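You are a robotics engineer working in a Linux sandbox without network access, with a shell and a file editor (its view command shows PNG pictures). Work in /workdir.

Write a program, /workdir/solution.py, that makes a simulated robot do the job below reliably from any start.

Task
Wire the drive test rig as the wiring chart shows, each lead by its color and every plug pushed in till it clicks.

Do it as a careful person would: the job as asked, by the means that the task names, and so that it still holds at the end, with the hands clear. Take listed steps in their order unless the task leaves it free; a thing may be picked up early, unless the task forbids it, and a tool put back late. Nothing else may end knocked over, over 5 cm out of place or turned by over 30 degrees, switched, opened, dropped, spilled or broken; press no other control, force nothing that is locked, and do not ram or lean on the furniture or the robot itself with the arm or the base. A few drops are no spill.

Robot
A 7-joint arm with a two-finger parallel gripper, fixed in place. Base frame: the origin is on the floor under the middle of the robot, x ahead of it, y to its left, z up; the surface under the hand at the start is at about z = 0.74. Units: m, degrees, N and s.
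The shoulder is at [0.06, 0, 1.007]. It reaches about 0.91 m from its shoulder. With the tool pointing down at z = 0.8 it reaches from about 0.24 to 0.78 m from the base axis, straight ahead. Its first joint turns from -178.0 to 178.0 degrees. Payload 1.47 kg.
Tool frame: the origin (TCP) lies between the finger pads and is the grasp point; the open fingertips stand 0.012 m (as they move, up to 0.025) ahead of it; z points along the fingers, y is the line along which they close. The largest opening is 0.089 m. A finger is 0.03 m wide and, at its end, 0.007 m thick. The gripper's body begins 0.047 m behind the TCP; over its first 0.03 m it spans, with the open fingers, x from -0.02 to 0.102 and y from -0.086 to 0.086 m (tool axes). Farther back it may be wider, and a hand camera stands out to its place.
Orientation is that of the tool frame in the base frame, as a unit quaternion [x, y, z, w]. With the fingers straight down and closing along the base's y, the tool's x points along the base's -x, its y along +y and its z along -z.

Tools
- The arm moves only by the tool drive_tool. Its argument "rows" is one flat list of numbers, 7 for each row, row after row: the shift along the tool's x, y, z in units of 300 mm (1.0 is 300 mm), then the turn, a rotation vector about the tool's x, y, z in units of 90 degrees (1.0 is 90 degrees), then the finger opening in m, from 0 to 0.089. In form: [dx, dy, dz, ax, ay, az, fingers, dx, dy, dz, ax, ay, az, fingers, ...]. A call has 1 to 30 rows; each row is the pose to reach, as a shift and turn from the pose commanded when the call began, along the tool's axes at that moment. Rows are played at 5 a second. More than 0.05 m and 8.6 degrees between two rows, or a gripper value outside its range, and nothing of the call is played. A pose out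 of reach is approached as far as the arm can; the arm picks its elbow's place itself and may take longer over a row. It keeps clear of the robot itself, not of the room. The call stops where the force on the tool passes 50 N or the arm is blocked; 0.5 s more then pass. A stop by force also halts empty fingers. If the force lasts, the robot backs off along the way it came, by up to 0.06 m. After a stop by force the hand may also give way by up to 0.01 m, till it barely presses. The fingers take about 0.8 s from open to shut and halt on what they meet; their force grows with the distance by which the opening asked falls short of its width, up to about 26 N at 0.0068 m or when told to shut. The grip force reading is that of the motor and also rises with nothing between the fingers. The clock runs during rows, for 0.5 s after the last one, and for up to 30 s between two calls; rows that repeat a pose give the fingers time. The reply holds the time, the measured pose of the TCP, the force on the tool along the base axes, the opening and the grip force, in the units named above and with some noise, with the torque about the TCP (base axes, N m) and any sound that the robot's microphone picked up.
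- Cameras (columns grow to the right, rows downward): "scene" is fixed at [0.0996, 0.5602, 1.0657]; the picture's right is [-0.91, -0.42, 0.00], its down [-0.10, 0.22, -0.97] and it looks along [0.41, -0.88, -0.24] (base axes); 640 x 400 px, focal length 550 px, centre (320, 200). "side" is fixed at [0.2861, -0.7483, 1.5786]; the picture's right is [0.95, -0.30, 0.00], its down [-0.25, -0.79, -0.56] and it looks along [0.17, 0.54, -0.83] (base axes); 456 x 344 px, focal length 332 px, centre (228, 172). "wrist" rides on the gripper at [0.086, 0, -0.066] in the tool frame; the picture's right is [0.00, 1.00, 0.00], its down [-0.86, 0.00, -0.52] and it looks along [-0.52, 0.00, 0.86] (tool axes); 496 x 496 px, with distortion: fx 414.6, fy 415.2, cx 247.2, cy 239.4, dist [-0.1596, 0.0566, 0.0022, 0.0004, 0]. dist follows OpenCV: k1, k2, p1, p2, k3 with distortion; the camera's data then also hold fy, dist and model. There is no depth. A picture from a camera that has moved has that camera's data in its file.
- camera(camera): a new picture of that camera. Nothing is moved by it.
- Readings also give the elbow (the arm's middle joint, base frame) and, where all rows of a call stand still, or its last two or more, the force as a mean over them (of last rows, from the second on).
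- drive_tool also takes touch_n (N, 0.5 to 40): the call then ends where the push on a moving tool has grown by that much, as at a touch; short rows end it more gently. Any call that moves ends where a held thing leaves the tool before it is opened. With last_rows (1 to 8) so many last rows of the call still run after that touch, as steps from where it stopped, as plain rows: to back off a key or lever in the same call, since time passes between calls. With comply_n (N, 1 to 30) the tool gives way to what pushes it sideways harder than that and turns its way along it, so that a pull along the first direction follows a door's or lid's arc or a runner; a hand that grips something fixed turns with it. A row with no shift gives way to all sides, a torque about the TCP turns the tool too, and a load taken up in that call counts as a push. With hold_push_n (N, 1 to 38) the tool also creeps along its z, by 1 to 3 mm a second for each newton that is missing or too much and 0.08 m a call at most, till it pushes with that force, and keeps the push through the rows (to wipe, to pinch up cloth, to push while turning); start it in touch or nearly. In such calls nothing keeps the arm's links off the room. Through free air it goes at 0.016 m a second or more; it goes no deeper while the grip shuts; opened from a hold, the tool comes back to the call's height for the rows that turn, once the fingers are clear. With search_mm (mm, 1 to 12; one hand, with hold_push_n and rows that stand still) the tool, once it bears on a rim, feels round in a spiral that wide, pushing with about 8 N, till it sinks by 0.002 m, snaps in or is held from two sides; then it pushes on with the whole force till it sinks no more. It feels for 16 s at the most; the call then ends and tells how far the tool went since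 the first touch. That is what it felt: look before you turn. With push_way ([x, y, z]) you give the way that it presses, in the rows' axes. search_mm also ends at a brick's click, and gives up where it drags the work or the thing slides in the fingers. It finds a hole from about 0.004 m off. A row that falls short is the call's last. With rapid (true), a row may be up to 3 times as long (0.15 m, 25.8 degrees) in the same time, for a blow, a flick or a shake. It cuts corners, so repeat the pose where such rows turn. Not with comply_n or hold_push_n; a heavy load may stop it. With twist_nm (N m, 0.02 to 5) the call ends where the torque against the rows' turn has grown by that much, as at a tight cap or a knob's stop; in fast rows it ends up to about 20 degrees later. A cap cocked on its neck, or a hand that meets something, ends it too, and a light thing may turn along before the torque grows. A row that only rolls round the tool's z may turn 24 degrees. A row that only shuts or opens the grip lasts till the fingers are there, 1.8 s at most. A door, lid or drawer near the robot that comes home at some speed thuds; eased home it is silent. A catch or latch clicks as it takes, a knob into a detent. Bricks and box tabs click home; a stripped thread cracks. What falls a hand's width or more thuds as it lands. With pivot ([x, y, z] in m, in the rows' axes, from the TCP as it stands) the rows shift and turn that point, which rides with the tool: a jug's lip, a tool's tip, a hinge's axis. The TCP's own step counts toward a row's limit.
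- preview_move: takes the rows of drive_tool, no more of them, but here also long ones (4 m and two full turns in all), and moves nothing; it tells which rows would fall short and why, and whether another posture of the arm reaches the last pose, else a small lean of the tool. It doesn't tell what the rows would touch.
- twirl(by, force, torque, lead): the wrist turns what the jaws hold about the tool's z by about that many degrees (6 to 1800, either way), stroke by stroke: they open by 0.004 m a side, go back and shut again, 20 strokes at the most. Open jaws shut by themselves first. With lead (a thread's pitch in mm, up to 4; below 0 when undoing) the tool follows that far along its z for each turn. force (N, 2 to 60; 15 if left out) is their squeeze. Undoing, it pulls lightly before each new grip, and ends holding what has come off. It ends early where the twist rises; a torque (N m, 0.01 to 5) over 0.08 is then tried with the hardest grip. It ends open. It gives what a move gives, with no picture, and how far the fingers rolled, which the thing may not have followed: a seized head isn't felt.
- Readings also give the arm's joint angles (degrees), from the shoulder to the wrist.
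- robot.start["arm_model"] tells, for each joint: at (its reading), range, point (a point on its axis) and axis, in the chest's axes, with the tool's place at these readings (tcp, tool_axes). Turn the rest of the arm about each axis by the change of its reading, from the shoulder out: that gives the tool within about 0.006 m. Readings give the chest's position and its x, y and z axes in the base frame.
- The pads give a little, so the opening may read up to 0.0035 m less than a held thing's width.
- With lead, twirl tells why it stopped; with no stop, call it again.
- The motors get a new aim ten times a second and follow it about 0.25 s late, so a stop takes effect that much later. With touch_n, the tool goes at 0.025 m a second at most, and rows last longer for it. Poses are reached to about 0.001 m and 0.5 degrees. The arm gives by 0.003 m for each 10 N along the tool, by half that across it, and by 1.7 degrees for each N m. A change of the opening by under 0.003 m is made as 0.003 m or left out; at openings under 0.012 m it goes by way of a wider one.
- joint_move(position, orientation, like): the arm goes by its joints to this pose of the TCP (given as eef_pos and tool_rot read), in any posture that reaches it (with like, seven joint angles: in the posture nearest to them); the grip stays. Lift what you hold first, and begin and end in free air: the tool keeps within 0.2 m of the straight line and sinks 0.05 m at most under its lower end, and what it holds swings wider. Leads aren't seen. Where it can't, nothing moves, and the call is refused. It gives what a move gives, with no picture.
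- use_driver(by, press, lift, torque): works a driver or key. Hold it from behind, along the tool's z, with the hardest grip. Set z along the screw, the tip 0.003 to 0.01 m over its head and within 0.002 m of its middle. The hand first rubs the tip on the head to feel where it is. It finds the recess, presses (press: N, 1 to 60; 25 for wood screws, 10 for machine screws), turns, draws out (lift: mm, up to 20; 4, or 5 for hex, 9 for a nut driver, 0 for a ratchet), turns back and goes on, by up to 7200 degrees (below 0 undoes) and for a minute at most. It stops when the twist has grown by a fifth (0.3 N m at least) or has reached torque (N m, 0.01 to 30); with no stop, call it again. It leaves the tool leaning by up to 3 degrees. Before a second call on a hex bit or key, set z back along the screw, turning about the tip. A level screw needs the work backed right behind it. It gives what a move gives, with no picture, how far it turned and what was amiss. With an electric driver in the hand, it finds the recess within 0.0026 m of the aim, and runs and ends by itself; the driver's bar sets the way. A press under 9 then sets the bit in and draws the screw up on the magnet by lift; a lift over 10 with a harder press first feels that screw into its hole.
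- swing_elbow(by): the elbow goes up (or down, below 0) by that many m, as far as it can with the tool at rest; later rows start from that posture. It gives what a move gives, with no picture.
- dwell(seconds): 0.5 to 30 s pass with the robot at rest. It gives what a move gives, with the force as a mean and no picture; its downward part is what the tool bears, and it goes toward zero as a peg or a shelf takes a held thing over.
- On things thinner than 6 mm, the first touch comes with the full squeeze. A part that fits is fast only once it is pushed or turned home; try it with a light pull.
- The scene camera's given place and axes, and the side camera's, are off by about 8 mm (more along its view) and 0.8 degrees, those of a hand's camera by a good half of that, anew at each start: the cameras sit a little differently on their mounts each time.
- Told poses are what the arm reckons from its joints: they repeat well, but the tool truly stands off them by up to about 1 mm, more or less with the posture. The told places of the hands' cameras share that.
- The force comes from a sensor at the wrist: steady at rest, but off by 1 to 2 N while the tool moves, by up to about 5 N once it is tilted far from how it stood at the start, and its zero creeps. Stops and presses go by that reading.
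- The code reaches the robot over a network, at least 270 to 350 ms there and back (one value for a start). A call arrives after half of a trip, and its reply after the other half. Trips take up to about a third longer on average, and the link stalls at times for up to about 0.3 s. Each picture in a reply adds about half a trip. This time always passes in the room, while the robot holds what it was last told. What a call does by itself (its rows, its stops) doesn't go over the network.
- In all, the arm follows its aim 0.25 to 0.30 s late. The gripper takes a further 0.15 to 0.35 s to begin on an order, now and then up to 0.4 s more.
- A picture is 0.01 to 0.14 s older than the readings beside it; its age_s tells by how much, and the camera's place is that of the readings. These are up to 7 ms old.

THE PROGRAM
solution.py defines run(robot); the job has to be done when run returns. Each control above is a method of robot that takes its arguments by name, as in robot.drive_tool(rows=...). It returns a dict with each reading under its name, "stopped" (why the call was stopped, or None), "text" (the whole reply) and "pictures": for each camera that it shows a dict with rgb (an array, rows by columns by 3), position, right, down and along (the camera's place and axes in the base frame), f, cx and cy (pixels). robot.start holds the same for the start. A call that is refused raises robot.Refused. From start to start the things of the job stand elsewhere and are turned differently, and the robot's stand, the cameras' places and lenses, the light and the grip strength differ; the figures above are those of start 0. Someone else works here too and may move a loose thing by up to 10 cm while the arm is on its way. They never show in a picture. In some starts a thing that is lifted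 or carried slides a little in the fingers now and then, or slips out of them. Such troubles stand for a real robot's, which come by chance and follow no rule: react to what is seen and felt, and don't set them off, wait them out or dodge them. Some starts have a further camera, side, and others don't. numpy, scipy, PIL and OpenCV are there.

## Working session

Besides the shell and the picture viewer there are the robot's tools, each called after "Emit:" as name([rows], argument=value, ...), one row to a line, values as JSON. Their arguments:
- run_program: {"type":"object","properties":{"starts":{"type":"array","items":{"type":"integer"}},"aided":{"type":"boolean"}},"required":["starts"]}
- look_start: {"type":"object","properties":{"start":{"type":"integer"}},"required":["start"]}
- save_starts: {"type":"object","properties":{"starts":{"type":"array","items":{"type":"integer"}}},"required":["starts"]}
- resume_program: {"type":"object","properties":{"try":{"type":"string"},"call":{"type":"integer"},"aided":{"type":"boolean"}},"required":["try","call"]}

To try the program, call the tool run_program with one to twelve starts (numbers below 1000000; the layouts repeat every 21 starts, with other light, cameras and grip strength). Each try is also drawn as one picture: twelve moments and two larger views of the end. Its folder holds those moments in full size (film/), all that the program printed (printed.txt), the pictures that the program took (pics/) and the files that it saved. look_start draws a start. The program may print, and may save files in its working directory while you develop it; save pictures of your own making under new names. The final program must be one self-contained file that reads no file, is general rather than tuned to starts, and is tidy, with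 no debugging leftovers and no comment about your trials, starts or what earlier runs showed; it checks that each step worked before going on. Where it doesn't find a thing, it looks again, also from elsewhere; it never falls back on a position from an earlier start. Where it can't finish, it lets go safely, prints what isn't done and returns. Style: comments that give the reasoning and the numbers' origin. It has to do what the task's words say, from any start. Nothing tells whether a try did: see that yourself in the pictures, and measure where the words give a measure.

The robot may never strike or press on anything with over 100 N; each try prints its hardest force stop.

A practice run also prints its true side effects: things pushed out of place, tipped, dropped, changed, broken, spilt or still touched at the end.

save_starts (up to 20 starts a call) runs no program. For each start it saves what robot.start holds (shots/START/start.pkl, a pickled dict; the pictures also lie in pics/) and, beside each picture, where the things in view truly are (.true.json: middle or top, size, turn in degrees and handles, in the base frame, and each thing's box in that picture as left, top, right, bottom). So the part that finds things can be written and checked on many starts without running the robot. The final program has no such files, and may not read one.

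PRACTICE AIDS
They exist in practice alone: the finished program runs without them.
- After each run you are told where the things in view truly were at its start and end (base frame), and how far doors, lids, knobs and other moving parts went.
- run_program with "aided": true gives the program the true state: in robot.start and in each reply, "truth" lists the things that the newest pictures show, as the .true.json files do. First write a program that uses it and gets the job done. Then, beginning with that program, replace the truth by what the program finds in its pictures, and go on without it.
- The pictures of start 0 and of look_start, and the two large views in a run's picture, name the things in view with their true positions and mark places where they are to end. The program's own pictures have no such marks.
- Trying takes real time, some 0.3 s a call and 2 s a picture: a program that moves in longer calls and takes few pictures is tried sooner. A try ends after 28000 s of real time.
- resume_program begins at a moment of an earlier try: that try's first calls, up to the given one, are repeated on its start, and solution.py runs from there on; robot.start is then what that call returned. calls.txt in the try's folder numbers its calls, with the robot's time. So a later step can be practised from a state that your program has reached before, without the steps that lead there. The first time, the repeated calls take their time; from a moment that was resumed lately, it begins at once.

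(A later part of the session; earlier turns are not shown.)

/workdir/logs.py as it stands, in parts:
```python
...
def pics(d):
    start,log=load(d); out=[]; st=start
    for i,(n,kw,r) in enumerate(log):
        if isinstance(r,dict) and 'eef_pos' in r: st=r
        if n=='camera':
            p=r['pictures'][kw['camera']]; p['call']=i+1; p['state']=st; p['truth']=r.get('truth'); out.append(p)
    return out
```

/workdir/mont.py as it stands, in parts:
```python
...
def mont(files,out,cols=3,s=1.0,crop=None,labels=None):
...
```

View /workdir/v/a.png

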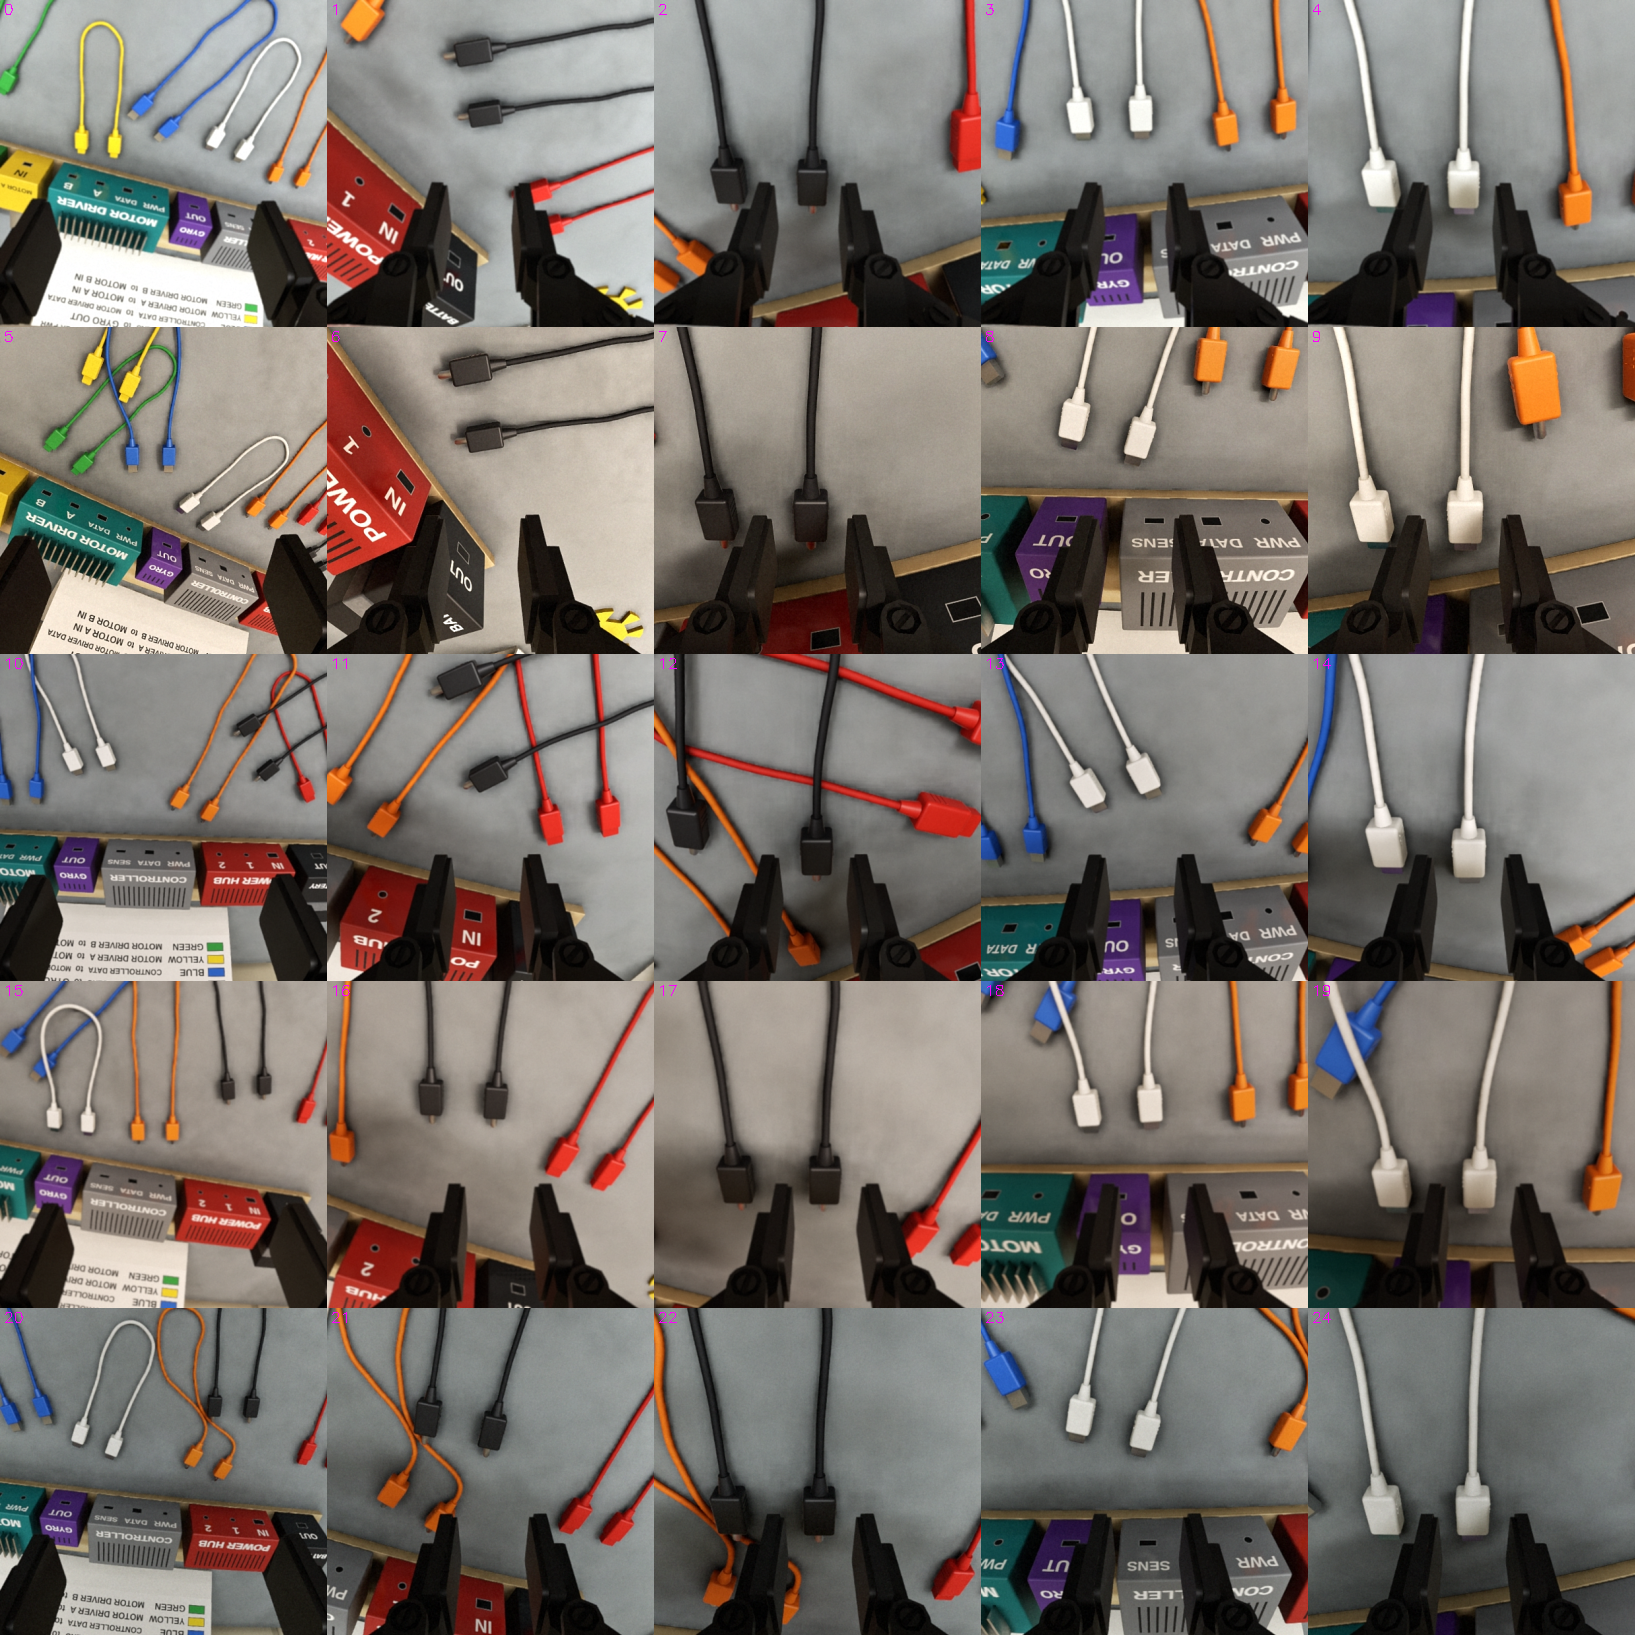

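```bash
cd /workdir && ls && ls src runs v | head -100 && cat src/1_head.py src/2_view.py
```

```text
base.py
base2.py
cal0.pkl
cal1.py
cal2.py
cal3.py
cal4.py
cam.py
kin.py
logs.py
main.py
mont.py
pics
runs
shots
solution.py
src
start0
t_rig.py
v
runs:
003_start0
004_start0
005_start0
006_start0
007_start0
008_start11
008_start12
008_start19
008_start4
008_start5
008_start8

src:
1_head.py
2_view.py
3_rig.py
5_arm.py
6_job.py
dev_tail.py
exp.py

v:
a.png
b.png
scene0.png
scene12.png
scene18.png
scene6.png
side.png
wrist.png
"""Wire the drive test rig as its wiring chart shows.

The hand camera finds the rig, is calibrated on the sockets, and then finds each plug by its
colour and shape.  A plug is taken from above by its sides, with the camera over its cable,
carried to its socket and pushed in until the latch is heard.  Each step is checked by picture,
opening, force or sound, and a step that failed is tried again from a fresh look.

Lengths are in m and angles in degrees.  The rig frame has its origin on the bench, under the
mouth of the battery's socket; x points into the sockets, y to the left and z up.
"""
from dataclasses import dataclass, field, replace

import cv2
import numpy as np
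from scipy.optimize import least_squares
from scipy.spatial.transform import Rotation

MM = 0.001

# ---------------------------------------------------------------------------------------------
# The rig and its leads.  Sizes were measured in calibrated pictures of the hand camera.
# ---------------------------------------------------------------------------------------------

BENCH_Z = 0.74          # given with the task; the calibration refines it
SOCKET_Z = 42.5 * MM    # all sockets lie in one row on the modules' common front
MODULE_TOP = 78 * MM

# Modules: hue (None where black or grey), then from, to and depth in mm along the row.
MODULES = [(None, -34, 35, 100), (0, 50, 174, 70), (None, 189, 313, 80), (272, 328, 377, 50),
           (178, 392, 556, 80), (46, 571, 627, 60), (120, 643, 699, 60)]

# Sockets: mm to the right of the battery's.
SOCKETS = {"BATTERY OUT": 0, "POWER HUB IN": 72, "POWER HUB 1": 112, "POWER HUB 2": 152,
           "CONTROLLER PWR": 211, "CONTROLLER DATA": 251, "CONTROLLER SENS": 291,
           "GYRO OUT": 352.5, "MOTOR DRIVER PWR": 414, "MOTOR DRIVER DATA": 454,
           "MOTOR DRIVER A": 494, "MOTOR DRIVER B": 534, "MOTOR A IN": 599, "MOTOR B IN": 671}

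# The wiring chart, row by row.
CHART = {"red": ("BATTERY OUT", "POWER HUB IN"),
         "black": ("POWER HUB 1", "CONTROLLER PWR"),
         "orange": ("POWER HUB 2", "MOTOR DRIVER PWR"),
         "white": ("CONTROLLER SENS", "GYRO OUT"),
         "blue": ("CONTROLLER DATA", "MOTOR DRIVER DATA"),
         "yellow": ("MOTOR DRIVER A", "MOTOR A IN"),
         "green": ("MOTOR DRIVER B", "MOTOR B IN")}
COLOUR_OF = {socket: colour for colour, ends in CHART.items() for socket in ends}


@dataclass(frozen=True)
class Kind:
    """A kind of connector, in mm: the plug's nose and the bright rim round its socket."""
    nose: tuple             # length, width, height
    rim: tuple              # width, height
    round: bool = False
    metal: bool = True      # else the nose has the lead's colour


BARREL = Kind((10, 5.5, 5.5), (7.15, 7.15), round=True)
MOTOR = Kind((9, 10.7, 6.7), (12.3, 8.3), metal=False)
KINDS = {"red": Kind((9, 14, 8.3), (15.5, 9.9), metal=False), "black": BARREL, "orange": BARREL,
         "white": Kind((9, 12, 4.5), (13.7, 6.2)), "blue": Kind((13, 12, 8), (13.55, 9.7)),
         "yellow": MOTOR, "green": MOTOR}

# Every plug has the same body, with a conical cable boot behind it.
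BODY = np.array([26, 17, 13]) * MM
BOOT = 10 * MM
CABLE = 4 * MM


class Trouble(Exception):
    """A step did not work; the message says which."""


def socket_mouth(name):
    return np.array([0, -SOCKETS[name] * MM, SOCKET_Z])


def turn(yaw=0.0, pitch=0.0, roll=0.0):
    """Rotation matrix of a thing whose x heads along yaw and is raised by pitch."""
    return Rotation.from_euler("ZYX", [yaw, -pitch, roll], degrees=True).as_matrix()


def hand_axes(yaw=0.0, pitch=0.0):
    """The tool's axes: fingers down and leaning forward by pitch, the camera behind them."""
    return turn(yaw, pitch) @ np.diag([-1.0, 1.0, -1.0])


def wrapped(angle):
    return (angle + 180) % 360 - 180


def ramp(value, zero, one):
    return np.clip((value - zero) / (one - zero), 0, 1)


@dataclass(frozen=True)
class Pose:
    """A place and its axes (the columns of a matrix)."""
    at: np.ndarray
    axes: np.ndarray

    def __call__(self, points):
        return np.asarray(points) @ self.axes.T + self.at

    def __matmul__(self, other):
        return Pose(self(other.at), self.axes @ other.axes)

    @property
    def inverse(self):
        return Pose(-self.at @ self.axes, self.axes.T)

    @property
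    def yaw(self):
        """Heading, taken from the level y axis, which tool and plug have alike."""
        return np.degrees(np.arctan2(-self.axes[0, 1], self.axes[1, 1]))

    def shifted(self, x=0.0, y=0.0, z=0.0):
        """Moved along the axes of the frame that it is given in."""
        return Pose(self.at + [x, y, z], self.axes)

    def step_to(self, other):
        """Shift and rotation vector, in this pose's own axes, that lead to the other."""
        step = self.inverse @ other
        return np.r_[step.at, Rotation.from_matrix(step.axes).as_rotvec(degrees=True)]

    def stepped(self, step):
        return self @ Pose(np.asarray(step[:3]),
                           Rotation.from_rotvec(step[3:], degrees=True).as_matrix())


IDENTITY = Pose(np.zeros(3), np.eye(3))


# ---------------------------------------------------------------------------------------------
# Pictures
# ---------------------------------------------------------------------------------------------

class View:
    """A picture with its camera, placed in a frame of choice."""

    def __init__(self, picture, frame=IDENTITY, mount_error=np.zeros(6)):
        self.picture = picture
        self.rgb = np.ascontiguousarray(picture["rgb"][..., :3], np.uint8)
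        axes = np.array([picture[key] for key in ("right", "down", "along")], float).T
        told = Pose(np.array(picture["position"], float), Rotation.from_matrix(axes).as_matrix())
        self.pose = frame.inverse @ told.stepped(mount_error)
        self.focal = np.array([picture["f"], picture.get("fy", picture["f"])], float)
        self.centre = np.array([picture["cx"], picture["cy"]], float)
        self.dist = np.array(picture.get("dist", np.zeros(5)), float)

    def project(self, points):
        """Pixels of points; those behind or far beside the camera land outside the picture."""
        local = self.pose.inverse(points)
        depth = np.maximum(local[..., 2], 1e-4)
        x, y = (np.clip(local[..., i] / depth, -1.5, 1.5) for i in (0, 1))
        k1, k2, p1, p2, k3 = self.dist
        r2 = x * x + y * y
        gain = 1 + r2 * (k1 + r2 * (k2 + r2 * k3))
        bent = np.stack([x * gain + 2 * p1 * x * y + p2 * (r2 + 2 * x * x),
                         y * gain + p1 * (r2 + 2 * y * y) + 2 * p2 * x * y], -1)
        return bent * self.focal + self.centre

    def shows(self, points, margin=0):
        pixels = self.project(points)
        size = np.array(self.rgb.shape[1::-1])
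        return ((pixels >= margin) & (pixels <= size - 1 - margin)).all(-1)

    def sample(self, image, points):
        """The image's values at a 2-D array of points, zero outside of it."""
        return sample(image, self.project(points))


def sample(image, pixels):
    pixels = pixels.astype(np.float32)
    return cv2.remap(image, pixels[..., 0], pixels[..., 1], cv2.INTER_LINEAR)


def grid(xs, ys, z):
    """Points of a level plane, x along the rows' index and y along the columns'."""
    return np.stack(np.broadcast_arrays(xs[:, None], ys[None, :], z), -1)
```

```bash
cd /workdir && cat src/3_rig.py
```

```text
# ---------------------------------------------------------------------------------------------
# Finding the rig
# ---------------------------------------------------------------------------------------------

def locate_rig(pictures):
    """The rig's frame to a centimetre or two, from the row of coloured modules, or None.

    Each picture is laid onto the level of the modules' tops and of their fronts, and the
    row is slid and turned over these maps to where most of it meets its own hue.
    """
    cell, border = 8 * MM, 100
    xs = np.arange(-border, border + 125) * cell            # origins 0 to 1 m ahead
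    ys = np.arange(-border - 100, border + 100) * cell      # and 0.8 m to either side
    coloured = [module for module in MODULES if module[0] is not None]
    levels = [(MODULE_TOP, 0.45), (SOCKET_Z - 12 * MM, 0.0)]    # height, share of the depth
    maps = np.zeros((len(coloured), len(levels), len(xs), len(ys)), np.float32)
    for picture in pictures:
        view = View(picture)
        hue, saturation, value = cv2.split(
            cv2.cvtColor(view.rgb.astype(np.float32), cv2.COLOR_RGB2HSV))
        vivid = ramp(saturation, 0.35, 0.55) * (value > 25)
        weight = 1.0 if "dist" in picture else 0.4      # the hand camera is nearer and truer
        for j, (height, _) in enumerate(levels):
            pixels = view.project(grid(xs, ys, BENCH_Z + height))
            for i, module in enumerate(coloured):
                match = vivid * ramp(abs(wrapped(hue - module[0])), 22, 12)
                maps[i, j] += weight * sample(match.astype(np.float32), pixels)

    best = (0.0, None, None)
    for yaw in np.arange(-80, 80, 1.0):
        found = np.zeros((len(coloured), 125, 200), np.float32)
        for i, (_, left, right, depth) in enumerate(coloured):
            places = [(j, share * depth, -along) for j, (_, share) in enumerate(levels)
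                      for along in np.linspace(left + 5, right - 5, 5)]
            for j, x, y in places:
                row, column, _ = np.rint(turn(yaw) @ [x, y, 0] * MM / cell + border).astype(int)
                found[i] += maps[i, j, row:row + 125, column:column + 200] / len(places)
        score = np.sqrt(found).sum(0)       # the root favours places where every module fits
        row, column = np.unravel_index(score.argmax(), score.shape)
        if score[row, column] > best[0]:
            origin = np.array([xs[border + row], ys[border + column], BENCH_Z])
            best = (score[row, column], Pose(origin, turn(yaw)), found[:, row, column])
    return best[1] if best[1] is not None and (best[2] > 0.15).sum() >= 4 else None


def find_socket(view, name, reach):
    """Where a free socket shows on the rig's front, within reach of its place, or None.

    A socket is a dark hole with a thin bright rim.  The front is redrawn flat on, where the
    rim has its true size and can be matched with a drawing of it.
    """
    kind, cell = KINDS[COLOUR_OF[name]], 0.25
    half = np.array(kind.rim) / 2

    def mesh(margin):
        wide, high = np.ceil((half + margin) / cell)
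        return np.meshgrid(np.arange(-wide, wide + 1) * cell, np.arange(-high, high + 1) * cell)

    y, z = mesh(1.5)
    outside = np.hypot(y, z) - half[0] if kind.round else np.maximum(abs(y) - half[0],
                                                                     abs(z) - half[1])
    front = 0.1 if name == "BATTERY OUT" else 0.6       # how bright the module is beside the rim
    drawing = np.exp(-outside ** 2 / 0.3) * (1 - front / 2) + front * ramp(outside, -0.5, 0.5)
    y, z = mesh(1.5 + reach / MM)
    patch = view.sample(view.rgb, socket_mouth(name) + np.stack([0 * y, y, z], -1) * MM)
    lightness = patch.min(-1).astype(np.float32) + patch.max(-1)
    score = cv2.matchTemplate(lightness, drawing.astype(np.float32), cv2.TM_CCOEFF_NORMED)
    row, column = np.unravel_index(score.argmax(), score.shape)
    if score[row, column] < 0.62 or not (0 < row < len(score) - 1
                                         and 0 < column < score.shape[1] - 1):
        return None

    def summit(line, i):
        before, top, after = line[i - 1:i + 2]
        return i + (before - after) / (2 * (before - 2 * top + after) - 1e-9) - len(line) // 2

    offset = np.array([0, summit(score[row], column), summit(score[:, column], row)])
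    return socket_mouth(name) + offset * cell * MM


def calibrate(pictures, rig, mount_error, reaches):
    """Fit the rig's frame and the hand camera's mounting error to the sockets in pictures.

    Seen with the hand turned and leaning in different ways, the two can be told apart.
    Each round looks for the sockets within a shorter reach of where the last one put them.
    Returns both, and for each picture the number of sockets that agree with the fit.
    """
    spread = np.r_[[5 * MM] * 3, [0.5] * 3]     # of the mounting error, as given with the task
    agreeing = np.zeros(len(pictures), int)
    for reach in reaches:
        sightings = []
        for picture in pictures:
            view = View(picture, rig, mount_error)
            places = {name: find_socket(view, name, reach) for name in SOCKETS
                      if view.shows(socket_mouth(name), margin=30)
                      and np.linalg.norm(socket_mouth(name) - view.pose.at) < 0.3}
            names = [name for name in places if places[name] is not None]
            sightings.append((np.reshape([socket_mouth(name) for name in names], (-1, 3)),
                              view.project(np.reshape([places[name] for name in names], (-1, 3)))))
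        if sum(len(mouths) for mouths, _ in sightings) < 3:
            break

        def unpack(x, rig=rig):
            return rig.stepped([*x[:3], 0, 0, x[3]]), x[4:]

        def misses(x):
            return [View(picture, *unpack(x)).project(mouths) - pixels
                    for picture, (mouths, pixels) in zip(pictures, sightings)]

        def residuals(x):       # in units of 0.3 px, the scatter of a rim's measured middle
            return np.r_[np.concatenate(misses(x)).ravel() / 0.3, x[4:] / spread,
                         (rig.at[2] + x[2] - BENCH_Z) / (5 * MM)]

        fit = least_squares(residuals, np.r_[np.zeros(4), mount_error], loss="soft_l1",
                            x_scale=np.r_[[5 * MM] * 3, 1, spread])
        agreeing = np.array([(np.linalg.norm(miss, axis=1) < 2).sum() for miss in misses(fit.x)])
        rig, mount_error = unpack(fit.x)
    return rig, mount_error, agreeing
```

```bash
cd /workdir && cat src/5_arm.py src/6_job.py src/exp.py src/dev_tail.py logs.py mont.py
```

```text
# ---------------------------------------------------------------------------------------------
# The arm
# ---------------------------------------------------------------------------------------------

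OPEN = 0.089


class Kinematics:
    """The arm's model, to tell beforehand what it reaches and in which posture.

    With the camera behind the fingers the last joint stands near +-180 degrees, across the
    gap in its range.  So the wrist has two windings (+1 and -1, that joint's sign).  One
    serves the bench's right and one its left; between them the elbow has to swing out.
    """

    def __init__(self, start):
        model = start["arm_model"]
        chest = Pose(np.array(start["chest position"]), np.array(start["chest axes"]).T)
        self.readings = np.array(model["at"], float)
        self.points = chest(model["point"])
        self.axes = np.array(model["axis"]) @ chest.axes.T
        self.tool = chest @ Pose(np.array(model["tcp"]), np.array(model["tool_axes"]).T)
        self.shoulder = self.points[1]
        self.limits = np.array(model["range"], float) + [4, -4]
        self.limits[3, 0] = 45      # the elbow is straight at 23 degrees: 12 mm of reach spare

    def forward(self, joints):
        """The tool's pose, and each joint's point and axis."""
        chain, points, axes = IDENTITY, [], []
        for point, axis, angle in zip(self.points, self.axes, np.radians(joints - self.readings)):
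            points.append(chain(point))
            axes.append(chain.axes @ axis)
            rotation = cv2.Rodrigues(axis * angle)[0]
            chain = chain @ Pose(point - rotation @ point, rotation)
        return chain @ self.tool, np.array(points), np.array(axes)

    def azimuth(self, point):
        return np.degrees(np.arctan2(point[1] - self.shoulder[1], point[0] - self.shoulder[0]))

    def posture(self, pose, winding):
        """Joint angles for a pose and the elbow's swing out of the upright, inf if none."""
        limits = self.limits.copy()
        limits[6, 0 if winding > 0 else 1] = 0
        ease = 0.004 * np.eye(7)[[2, 4]]        # a slight liking for unrolled arm links

        def residuals(joints):
            tool = self.forward(joints)[0]
            twist = Rotation.from_matrix(tool.axes @ pose.axes.T).as_rotvec(degrees=True)
            return np.r_[(tool.at - pose.at) / MM, 3 * twist, ease @ joints]

        def jacobian(joints):
            tool, points, axes = self.forward(joints)
            return np.vstack([np.radians(np.cross(axes, tool.at - points).T) / MM,
                              3 * axes.T, ease])

        azimuth = self.azimuth(pose.at)
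        roll = 180 * winding + wrapped(azimuth - pose.yaw)
        seed = np.clip([azimuth, 15, 20 * winding, 110, 0, 55, roll], *(limits + [1, -1]).T)
        fit = least_squares(residuals, seed, jacobian, bounds=limits.T, max_nfev=60, xtol=1e-4)
        if np.abs(fit.fun[:6]).max() > 1:
            return fit.x, np.inf
        points = self.forward(fit.x)[1] - self.shoulder
        level, bent = np.cross(points[4], [0, 0, 1]), np.cross(points[4], points[3])
        cosine = level @ bent / np.linalg.norm(level) / np.linalg.norm(bent)
        return fit.x, np.degrees(np.arccos(np.clip(cosine, -1, 1)))


class Arm:
    """Moves the tool through poses given in `frame` and takes the hand camera's pictures."""

    def __init__(self, robot):
        self.robot = robot
        self.kinematics = Kinematics(robot.start)
        self.frame = IDENTITY
        self.mount_error = np.zeros(6)
        self.reply = robot.start
        self.opening = min(OPEN, self.reply["finger_gap"])
        self._aim = self._measured()        # the commanded pose, in the base frame

    def _measured(self):
        return Pose(np.array(self.reply["eef_pos"], float),
                    Rotation.from_quat(self.reply["tool_rot"]).as_matrix())

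    @property
    def pose(self):
        return self.frame.inverse @ self._measured()

    @property
    def aim(self):
        return self.frame.inverse @ self._aim

    @property
    def force(self):
        return np.array(self.reply.get("mean force", self.reply["ft_force"])) @ self.frame.axes

    @property
    def gap(self):
        return self.reply["finger_gap"]

    @property
    def winding(self):
        return 1 if self.reply["joint angles"][6] > 0 else -1

    def heard(self, *sounds):
        return any(sound in str(self.reply.get("heard", "")) for sound in sounds)

    def picture(self):
        return self.robot.camera(camera="wrist")["pictures"]["wrist"]

    def view(self):
        return View(self.picture(), self.frame, self.mount_error)

    def _between(self, start, end, step):
        """Poses from start (left out) to end, within a row's limits and clear of the arm's foot."""
        shift = start.step_to(end)
        count = int(max(1, np.ceil(np.linalg.norm(shift[:3]) / step),
                        np.ceil(np.linalg.norm(shift[3:]) / 8)))
        shoulder = self.kinematics.shoulder
        nearest = min(0.3, *(np.linalg.norm((pose.at - shoulder)[:2]) for pose in (start, end)))
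        poses = []
        for share in np.arange(1, count + 1) / count:
            pose = start.stepped(shift * share)
            outward = (pose.at - shoulder)[:2]
            poses.append(pose.shifted(*outward * max(0, nearest / np.linalg.norm(outward) - 1)))
        return poses

    def _rows(self, poses, openings):
        units = np.array([0.3] * 3 + [90.0] * 3)
        return [float(number) for pose, opening in zip(poses, openings)
                for number in (*self._aim.step_to(pose) / units, opening)]

    def move(self, *stops, step=0.035, opening=None, rest=0, **options):
        """Go straight from stop to stop, by `step` a row, and stay `rest` rows at the last.

        Returns whether the tool got there, rather than being stopped or falling short.
        """
        if opening is not None:
            self.opening = opening
        poses = [self._aim]
        for stop in stops:
            poses += self._between(poses[-1], self.frame @ stop, step)
        poses = poses[1:] + poses[-1:] * rest
        for first in range(0, len(poses), 30):
            part = poses[first:first + 30]
            self.reply = self.robot.drive_tool(rows=self._rows(part, [self.opening] * len(part)),
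                                               **options)
            if self.reply["stopped"] or "out of reach" in self.reply["text"]:
                self._aim = self._measured()
                return False
            self._aim = part[-1]
        # Rows count from the commanded pose, which is never told.  In free air the measured
        # one scatters round it by 0.3 mm, so a share of the difference keeps the two in step.
        lag = self._aim.step_to(self._measured())
        if np.linalg.norm(self.force) < 1.5 + np.linalg.norm(options.get("x", 0)) and not options:
            self._aim = self._aim.stepped(0.3 * lag)
        return True

    def go(self, *stops, **options):
        """A move through free air, which has to get there."""
        if not self.move(*stops, **options):
            raise Trouble("the hand did not get there: " + (self.reply["stopped"] or "out of reach"))

    def grip(self, opening):
        """Set the opening; such a row lasts until the fingers are there."""
        self.move(self.aim, opening=opening)

    def swing_for(self, poses, winding):
        """The widest swing of the elbow that these poses need, inf if one is out of reach."""
        widest = 0.0
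        for pose in poses:
            widest = max(widest, self.kinematics.posture(self.frame @ pose, winding)[1])
            if widest == np.inf:
                break
        return widest

    def can_follow(self, stops):
        """Whether the arm, from its present posture, would get through these stops."""
        poses = [self.frame @ stop for stop in stops]
        reply = self.robot.preview_move(rows=self._rows(poses, [self.opening] * len(poses)))
        print("PREVIEW", {k: v for k, v in reply.items() if k not in ("pictures", "truth")})
        return "short" not in reply["text"]

    def rewind(self, pose, winding):
        """Go by the joints to the easiest posture of a winding; the hand has to be empty."""
        target = self.frame @ pose
        joints = self.kinematics.posture(target, winding)[0]
        self.reply = self.robot.joint_move(
            position=target.at.tolist(), like=joints.tolist(),
            orientation=Rotation.from_matrix(target.axes).as_quat().tolist())
        self._aim = self._measured()


class Job:
    def __init__(self, robot):
        self.robot = robot
        self.arm = Arm(robot)

    def overlook(self, point, height):
        """A pose from which the hand camera, that high above a point, has it mid-picture.

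        The hand heads 20 degrees off the arm's own direction, to the side that suits the
        wrist's present winding, so every such pose is reached without rewinding.
        """
        arm = self.arm
        yaw = arm.kinematics.azimuth(arm.frame(point)) - arm.frame.yaw + 20 * arm.winding
        # The camera sits 86 mm behind and 66 mm above the TCP; it sees the point 22 degrees
        # off the upright, in the half of the picture that the fingers leave free.
        ahead = 86 * MM - height * np.tan(np.radians(22))
        return Pose(point + turn(yaw) @ [ahead, 0, height - 66 * MM], hand_axes(yaw))

    def survey(self):
        """Pictures of the rig and the bench before it, from the nearer end to the farther."""
        arm = self.arm
        alongs = [-0.03, -0.23, -0.43, -0.63]
        pictures = []
        for y in alongs if arm.pose.at[1] > -0.33 else alongs[::-1]:
            arm.go(self.overlook(np.array([-0.12, y, 0]), 0.34), opening=OPEN)
            pictures.append(arm.picture())
        return pictures

    def find_rig(self):
        arm = self.arm
        arm.frame = locate_rig(self.robot.start["pictures"].values())
        survey = self.survey()
        arm.frame = locate_rig(survey)
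        print("coarse", arm.frame.at, arm.frame.yaw)
        shoulder = arm.frame.inverse(arm.kinematics.shoulder)
        station = np.clip(shoulder[1] + arm.winding * shoulder[0] * np.tan(np.radians(18)), -0.53, -0.13)
        pictures = []
        for x, y, z, yaw, pitch in [(-30, 100, 120, 0, 20), (-35, 20, 115, 25, 15), (-25, 0, 115, 0, 0), (-35, -20, 115, -25, 15),
                                    (-60, 0, 110, 0, 35), (-30, -100, 120, 0, 20)]:
            arm.go(Pose(np.array([x, y, z]) * MM + [0, station, 0], hand_axes(yaw, pitch)), rest=1)
            pictures.append(arm.picture())
        arm.frame, arm.mount_error, agreeing = calibrate(pictures, arm.frame, np.zeros(6), [16 * MM, 8 * MM, 3 * MM])
        print("fine", arm.frame.at, arm.frame.yaw, arm.mount_error, agreeing)
        return survey


def run(robot):
    job = Job(robot); arm = job.arm
    job.find_rig()
    truth = {}
    for t in robot.start.get('truth', []):
        if 'plug' in t['name']: truth.setdefault(t['name'], t)
    arm.go(arm.aim.shifted(x=-0.05, z=0.03))
    for name in ('black plug', 'white plug'):
        if name not in truth: continue
        t = truth[name]; p = arm.frame.inverse(t['centre']); yaw = t['yaw'] + 90 - arm.frame.yaw
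        look = job.overlook(p, 0.19); hover = Pose(p + turn(yaw) @ [-0.005, 0, 0.05], hand_axes(yaw))
        print(name, [arm.swing_for([hover], w) for w in (1, -1)], arm.winding)
        arm.go(look, opening=0.03); arm.picture()
        if not arm.can_follow([hover]): print('cannot')
        w = min((1, -1), key=lambda w: arm.swing_for([hover], w))
        if arm.swing_for([hover], arm.winding) > 50:
            arm.rewind(Pose(np.array([-0.2, p[1], 0.22]), hand_axes(0)), w); arm.go(hover.shifted(z=0.08))
        if arm.move(hover): arm.picture()
        arm.move(arm.aim.shifted(z=0.07))
    arm.can_follow([arm.aim.shifted(x=0.1), arm.aim.shifted(x=0.6)])


# ---- development only
import pickle as _pickle, time as _time, traceback as _tb
np.set_printoptions(precision=4, suppress=True, linewidth=160)
class _Tap:
    def __init__(s, robot):
        s._r = robot; s.start = robot.start; s.Refused = robot.Refused; s.log = []; s.n = 0
    def __getattr__(s, name):
        f = getattr(s._r, name)
        def call(**kw):
            try: r = f(**kw)
            except s.Refused as e:
                s.log.append((name, kw, str(e))); print('   REFUSED', name, e); raise
            s.n += 1
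            q = dict(r)
            if r.get('pictures'):
                q['pictures'] = {c: {**p, 'rgb': cv2.imencode('.png', p['rgb'])[1]} for c, p in r['pictures'].items()}
            s.log.append((name, kw, q))
            if 'eef_pos' in r:
                extra = {k: v for k, v in r.items() if k not in ('mean force','stopped','text','time_s','eef_pos','tool_rot','ft_force','ft_torque','finger_gap','grasp_force','joint angles','elbow',"joints allow a turn about the tool's z of",'chest position','chest axes','truth','pictures') and not k.startswith('stopped')}
                print('   #%d %s t=%s p=%s F=%s gap=%s q=%s %s %s' % (s.n, name[:5], r['time_s'], r['eef_pos'], r.get('mean force', r['ft_force']), r['finger_gap'], [round(x) for x in r['joint angles']], (r['stopped'] or '')[:60], extra or ''))
            else: print('   #%d %s' % (s.n, name))
            return r
        return call
_run = run
def run(robot):
    tap = _Tap(robot); t = _time.time()
    try: _run(tap)
    except Exception: _tb.print_exc(); print(_tb.format_exc())
    finally:
        _pickle.dump((robot.start, tap.log), open('log.pkl', 'wb')); print('wall', _time.time() - t, 'cpu', _time.process_time())
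import pickle,cv2,numpy as np,glob
def load(d):
    start,log=pickle.load(open(d+'/log.pkl','rb'))
    for n,kw,r in log:
        if isinstance(r,dict) and r.get('pictures'):
            for p in r['pictures'].values(): p['rgb']=cv2.imdecode(p['rgb'],1)
    return start,log
def pics(d):
    start,log=load(d); out=[]; st=start
    for i,(n,kw,r) in enumerate(log):
        if isinstance(r,dict) and 'eef_pos' in r: st=r
        if n=='camera':
            p=r['pictures'][kw['camera']]; p['call']=i+1; p['state']=st; p['truth']=r.get('truth'); out.append(p)
    return out
import sys,cv2,numpy as np,glob
def mont(files,out,cols=3,s=1.0,crop=None,labels=None):
    ims=[]
    for i,f in enumerate(files):
        im=cv2.imread(f) if isinstance(f,str) else f[...,::-1].copy()
        if crop: im=im[crop[1]:crop[3],crop[0]:crop[2]]
        im=cv2.resize(im,None,fx=s,fy=s,interpolation=cv2.INTER_CUBIC if s>1 else cv2.INTER_AREA)
        t=labels[i] if labels else (f.split('/')[-1][:12] if isinstance(f,str) else str(i))
        cv2.putText(im,str(t),(3,14),0,0.5,(255,0,255),1)
        ims.append(im)
    h=max(i.shape[0] for i in ims); w=max(i.shape[1] for i in ims)
    ims=[cv2.copyMakeBorder(i,0,h-i.shape[0],0,w-i.shape[1],0) for i in ims]
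    while len(ims)%cols: ims.append(ims[0]*0)
    cv2.imwrite(out,np.vstack([np.hstack(ims[j:j+cols]) for j in range(0,len(ims),cols)]))
if __name__=='__main__':
    mont(sys.argv[4:],sys.argv[1],int(sys.argv[2]),float(sys.argv[3]))
```

```bash
cd /workdir && python -c "
from logs import *; from mont import mont
ims=[];lab=[]
for s in (4,8,11):
    P=pics(f'runs/008_start{s}')
    for i in (0,1,2,3): ims.append(P[i]['rgb']); lab.append(f'{s}:{i}')
mont(ims,'v/a.png',4,0.9,labels=lab)
ims=[];lab=[]
for s in (4,8,11,12,19):
    P=pics(f'runs/008_start{s}')
    for i in range(10,len(P)): ims.append(P[i]['rgb']); lab.append(f'{s}:{i}')
mont(ims[:12],'v/b.png',4,0.9,labels=lab)
print(P[10]['truth'])
"; cat runs/008_start4/printed.txt | cut -c1-200 | head -60
```

```text
[{'name': 'red lead', 'centre': [0.367, 0.482, 0.743], 'corners': [[0.309, 0.492, 0.742], [0.309, 0.46, 0.742], [0.441, 0.466, 0.746], [0.437, 0.513, 0.746]], 'top_z': 0.746}, {'name': 'red plug', 'centre': [0.457, 0.515, 0.746], 'size': [0.017, 0.013, 0.045], 'yaw': -85.0, 'tilt': 90, 'foot_top_z': [0.74, 0.753]}, {'name': 'red plug', 'centre': [0.462, 0.468, 0.746], 'size': [0.017, 0.013, 0.045], 'yaw': -85.0, 'tilt': 90, 'foot_top_z': [0.74, 0.753]}, {'name': 'black lead', 'centre': [0.362, 0.335, 0.743], 'corners': [[0.299, 0.326, 0.742], [0.314, 0.296, 0.742], [0.443, 0.342, 0.746], [0.425, 0.386, 0.746]], 'top_z': 0.746}, {'name': 'black plug', 'centre': [0.444, 0.394, 0.746], 'size': [0.017, 0.013, 0.046], 'yaw': -68.0, 'tilt': 90, 'foot_top_z': [0.74, 0.753]}, {'name': 'black plug', 'centre': [0.462, 0.35, 0.746], 'size': [0.017, 0.013, 0.046], 'yaw': -68.0, 'tilt': 90, 'foot_top_z': [0.74, 0.753]}, {'name': 'orange lead', 'centre': [0.418, 0.245, 0.744], 'corners': [[0.326, 0.244, 0.749], [0.336, 0.21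, 0.745], [0.527, 0.242, 0.747], [0.517, 0.289, 0.746]], 'top_z': 0.749}, {'name': 'orange plug', 'centre': [0.537, 0.293, 0.746], 'size': [0.017, 0.013, 0.046], 'yaw': -77.0, 'tilt': 90, 'foot_top_z': [0.74, 0.753]}, {'name': 'orange plug', 'centre': [0.547, 0.247, 0.746], 'size': [0.017, 0.013, 0.046], 'yaw': -78.0, 'tilt': 90, 'foot_top_z': [0.74, 0.753]}, {'name': 'white lead', 'centre': [0.459, 0.148, 0.75], 'corners': [[0.411, 0.171, 0.747], [0.412, 0.124, 0.758], [0.531, 0.127, 0.747], [0.528, 0.175, 0.746]], 'top_z': 0.761}, {'name': 'white plug', 'centre': [0.548, 0.176, 0.746], 'size': [0.017, 0.013, 0.045], 'yaw': -86.0, 'tilt': 90, 'foot_top_z': [0.74, 0.753]}, {'name': 'white plug', 'centre': [0.552, 0.128, 0.746], 'size': [0.017, 0.013, 0.045], 'yaw': -86.0, 'tilt': 90, 'foot_top_z': [0.74, 0.753]}, {'name': 'blue lead', 'centre': [0.375, 0.162, 0.743], 'corners': [[0.303, 0.193, 0.742], [0.438, 0.085, 0.746], [0.462, 0.126, 0.746], [0.326, 0.221, 0.743]], 'top_z': 0.746}, {'name': 'blue plug', 'centre': [0.48, 0.113, 0.746], 'size': [0.017, 0.013, 0.049], 'yaw': -126.0, 'tilt': 90, 'foot_top_z': [0.74, 0.753]}, {'name': 'blue plug', 'centre': [0.456, 0.072, 0.746], 'size': [0.017, 0.013, 0.049], 'yaw': -126.0, 'tilt': 90, 'foot_top_z': [0.74, 0.753]}, {'name': 'yellow lead', 'centre': [0.39, -0.023, 0.743], 'corners': [[0.329, -0.023, 0.742], [0.455, -0.064, 0.746], [0.467, -0.018, 0.746], [0.34, 0.007, 0.742]], 'top_z': 0.746}]
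   #1 drive t=2.6 p=[0.2261, -0.4836, 1.0135] F=[0.1, -0.2, 0.0] gap=0.0887 q=[-58, 7, -14, 101, 2, 72, 157]  
   #2 camera
   #3 drive t=5.0 p=[0.3537, -0.3535, 1.014] F=[0.0, -0.3, -0.3] gap=0.0887 q=[-46, -4, -4, 113, 0, 70, 158]  
   #4 camera
   #5 drive t=7.5 p=[0.4863, -0.2283, 1.0141] F=[-0.2, -0.6, 0.1] gap=0.0887 q=[-34, 1, 6, 108, 0, 71, 158]  
   #6 camera
   #7 drive t=10.8 p=[0.626, -0.1013, 1.014] F=[0.0, -0.4, 0.0] gap=0.0887 q=[-24, 20, 17, 84, -6, 77, 162]  
   #8 camera
coarse [ 0.784 -0.152  0.74 ] -46.0
   #9 drive t=16.0 p=[0.454, -0.4281, 0.8595] F=[-0.2, -0.3, -0.1] gap=0.0887 q=[-43, 18, -5, 120, 5, 22, 175]  
   #10 camera
   #11 drive t=18.2 p=[0.3929, -0.481, 0.8548] F=[0.1, -0.4, -0.2] gap=0.0887 q=[-60, 22, 2, 112, 14, 35, 133]  
   #12 camera
   #13 drive t=20.6 p=[0.3858, -0.5018, 0.8548] F=[0.0, 0.0, -0.2] gap=0.0887 q=[-52, 31, -6, 94, 4, 55, 167]  
   #14 camera
   #15 drive t=22.9 p=[0.364, -0.5089, 0.855] F=[-0.1, -0.3, -0.1] gap=0.0887 q=[-20, 29, -41, 111, 26, 34, 176]  
   #16 camera
   #17 drive t=25.2 p=[0.3605, -0.4772, 0.85] F=[-0.2, -0.6, -0.3] gap=0.0887 q=[-45, 17, -8, 127, 73, 6, 103]  
   #18 camera
   #19 drive t=27.4 p=[0.31, -0.5685, 0.8601] F=[0.0, -0.4, 0.2] gap=0.0887 q=[-42, 28, -28, 107, 36, 33, 132]  
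   #20 camera
fine [ 0.7866 -0.1462  0.7396] -45.106203480437074 [ 0.0048  0.0031 -0.0098  0.0689 -0.1754 -0.4063] [5 5 4 4 4 3]
   #21 drive t=29.7 p=[0.2746, -0.5325, 0.8902] F=[0.0, -0.3, 0.1] gap=0.0887 q=[-39, 17, -32, 118, 32, 33, 133]  
black plug [inf, np.float64(0.003118522983477279)] 1
   #22 drive t=33.9 p=[0.6628, -0.1326, 0.8708] F=[0.0, -0.2, 0.2] gap=0.0304 q=[-4, 34, -11, 86, 7, 60, 156]  
   #23 camera
   #24 preview_move
PREVIEW {'stopped': None, 'text': 'would fall short: row 1 (row 1: joint 7 at its end (1 is at the shoulder); short by 0.027 m and 28.0 degrees; another posture of the arm reaches the last pose)', 'wo
cannot
   #25 joint t=41.5 p=[0.5845, -0.0646, 0.9597] F=[-0.1, -0.1, 0.0] gap=0.0304 q=[-12, 11, 5, 104, -1, 64, -141]  
   #26 drive t=43.9 p=[0.6528, -0.1297, 0.8771] F=[0.0, -0.3, 0.3] gap=0.0304 q=[-8, 31, -5, 89, 3, 60, -121]  
   #27 drive t=45.5 p=[0.6519, -0.1299, 0.7961] F=[-0.2, -0.2, -0.1] gap=0.0304 q=[-9, 38, -4, 93, 3, 50, -121]  
   #28 camera
   #29 drive t=47.2 p=[0.6524, -0.1293, 0.8658] F=[-0.2, -0.2, -0.5] gap=0.0304 q=[-9, 32, -4, 90, 2, 58, -121]  
white plug [np.float64(30.37179864942435), np.float64(0.002364920328576622)] -1
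   #30 drive t=49.6 p=[0.5056, -0.3033, 0.8714] F=[-0.8, -0.8, 0.2] gap=0.0304 q=[-29, 19, -6, 109, 2, 52, -162]  
   #31 camera
   #32 preview_move
PREVIEW {'stopped': None, 'text': 'every row is in reach', 'every row is in reach': ''}
   #33 drive t=51.9 p=[0.4982, -0.2924, 0.7967] F=[-0.1, -0.4, 0.3] gap=0.0304 q=[-29, 24, -4, 115, 3, 41, -164]  
   #34 camera
   #35 drive t=53.6 p=[0.4976, -0.2914, 0.8664] F=[-0.2, -0.1, -0.4] gap=0.0304 q=[-29, 17, -5, 112, 2, 50, -163]  
   #36 preview_move
PREVIEW {'stopped': None, 'text': 'would fall short: row 2 (row 2: the arm is stretched; short by 0.408 m and 0.0 degrees; no clear posture reaches the last pose from here)', 'would fall short': 'row 
wall 60.941283226013184 cpu 2.405329745
```

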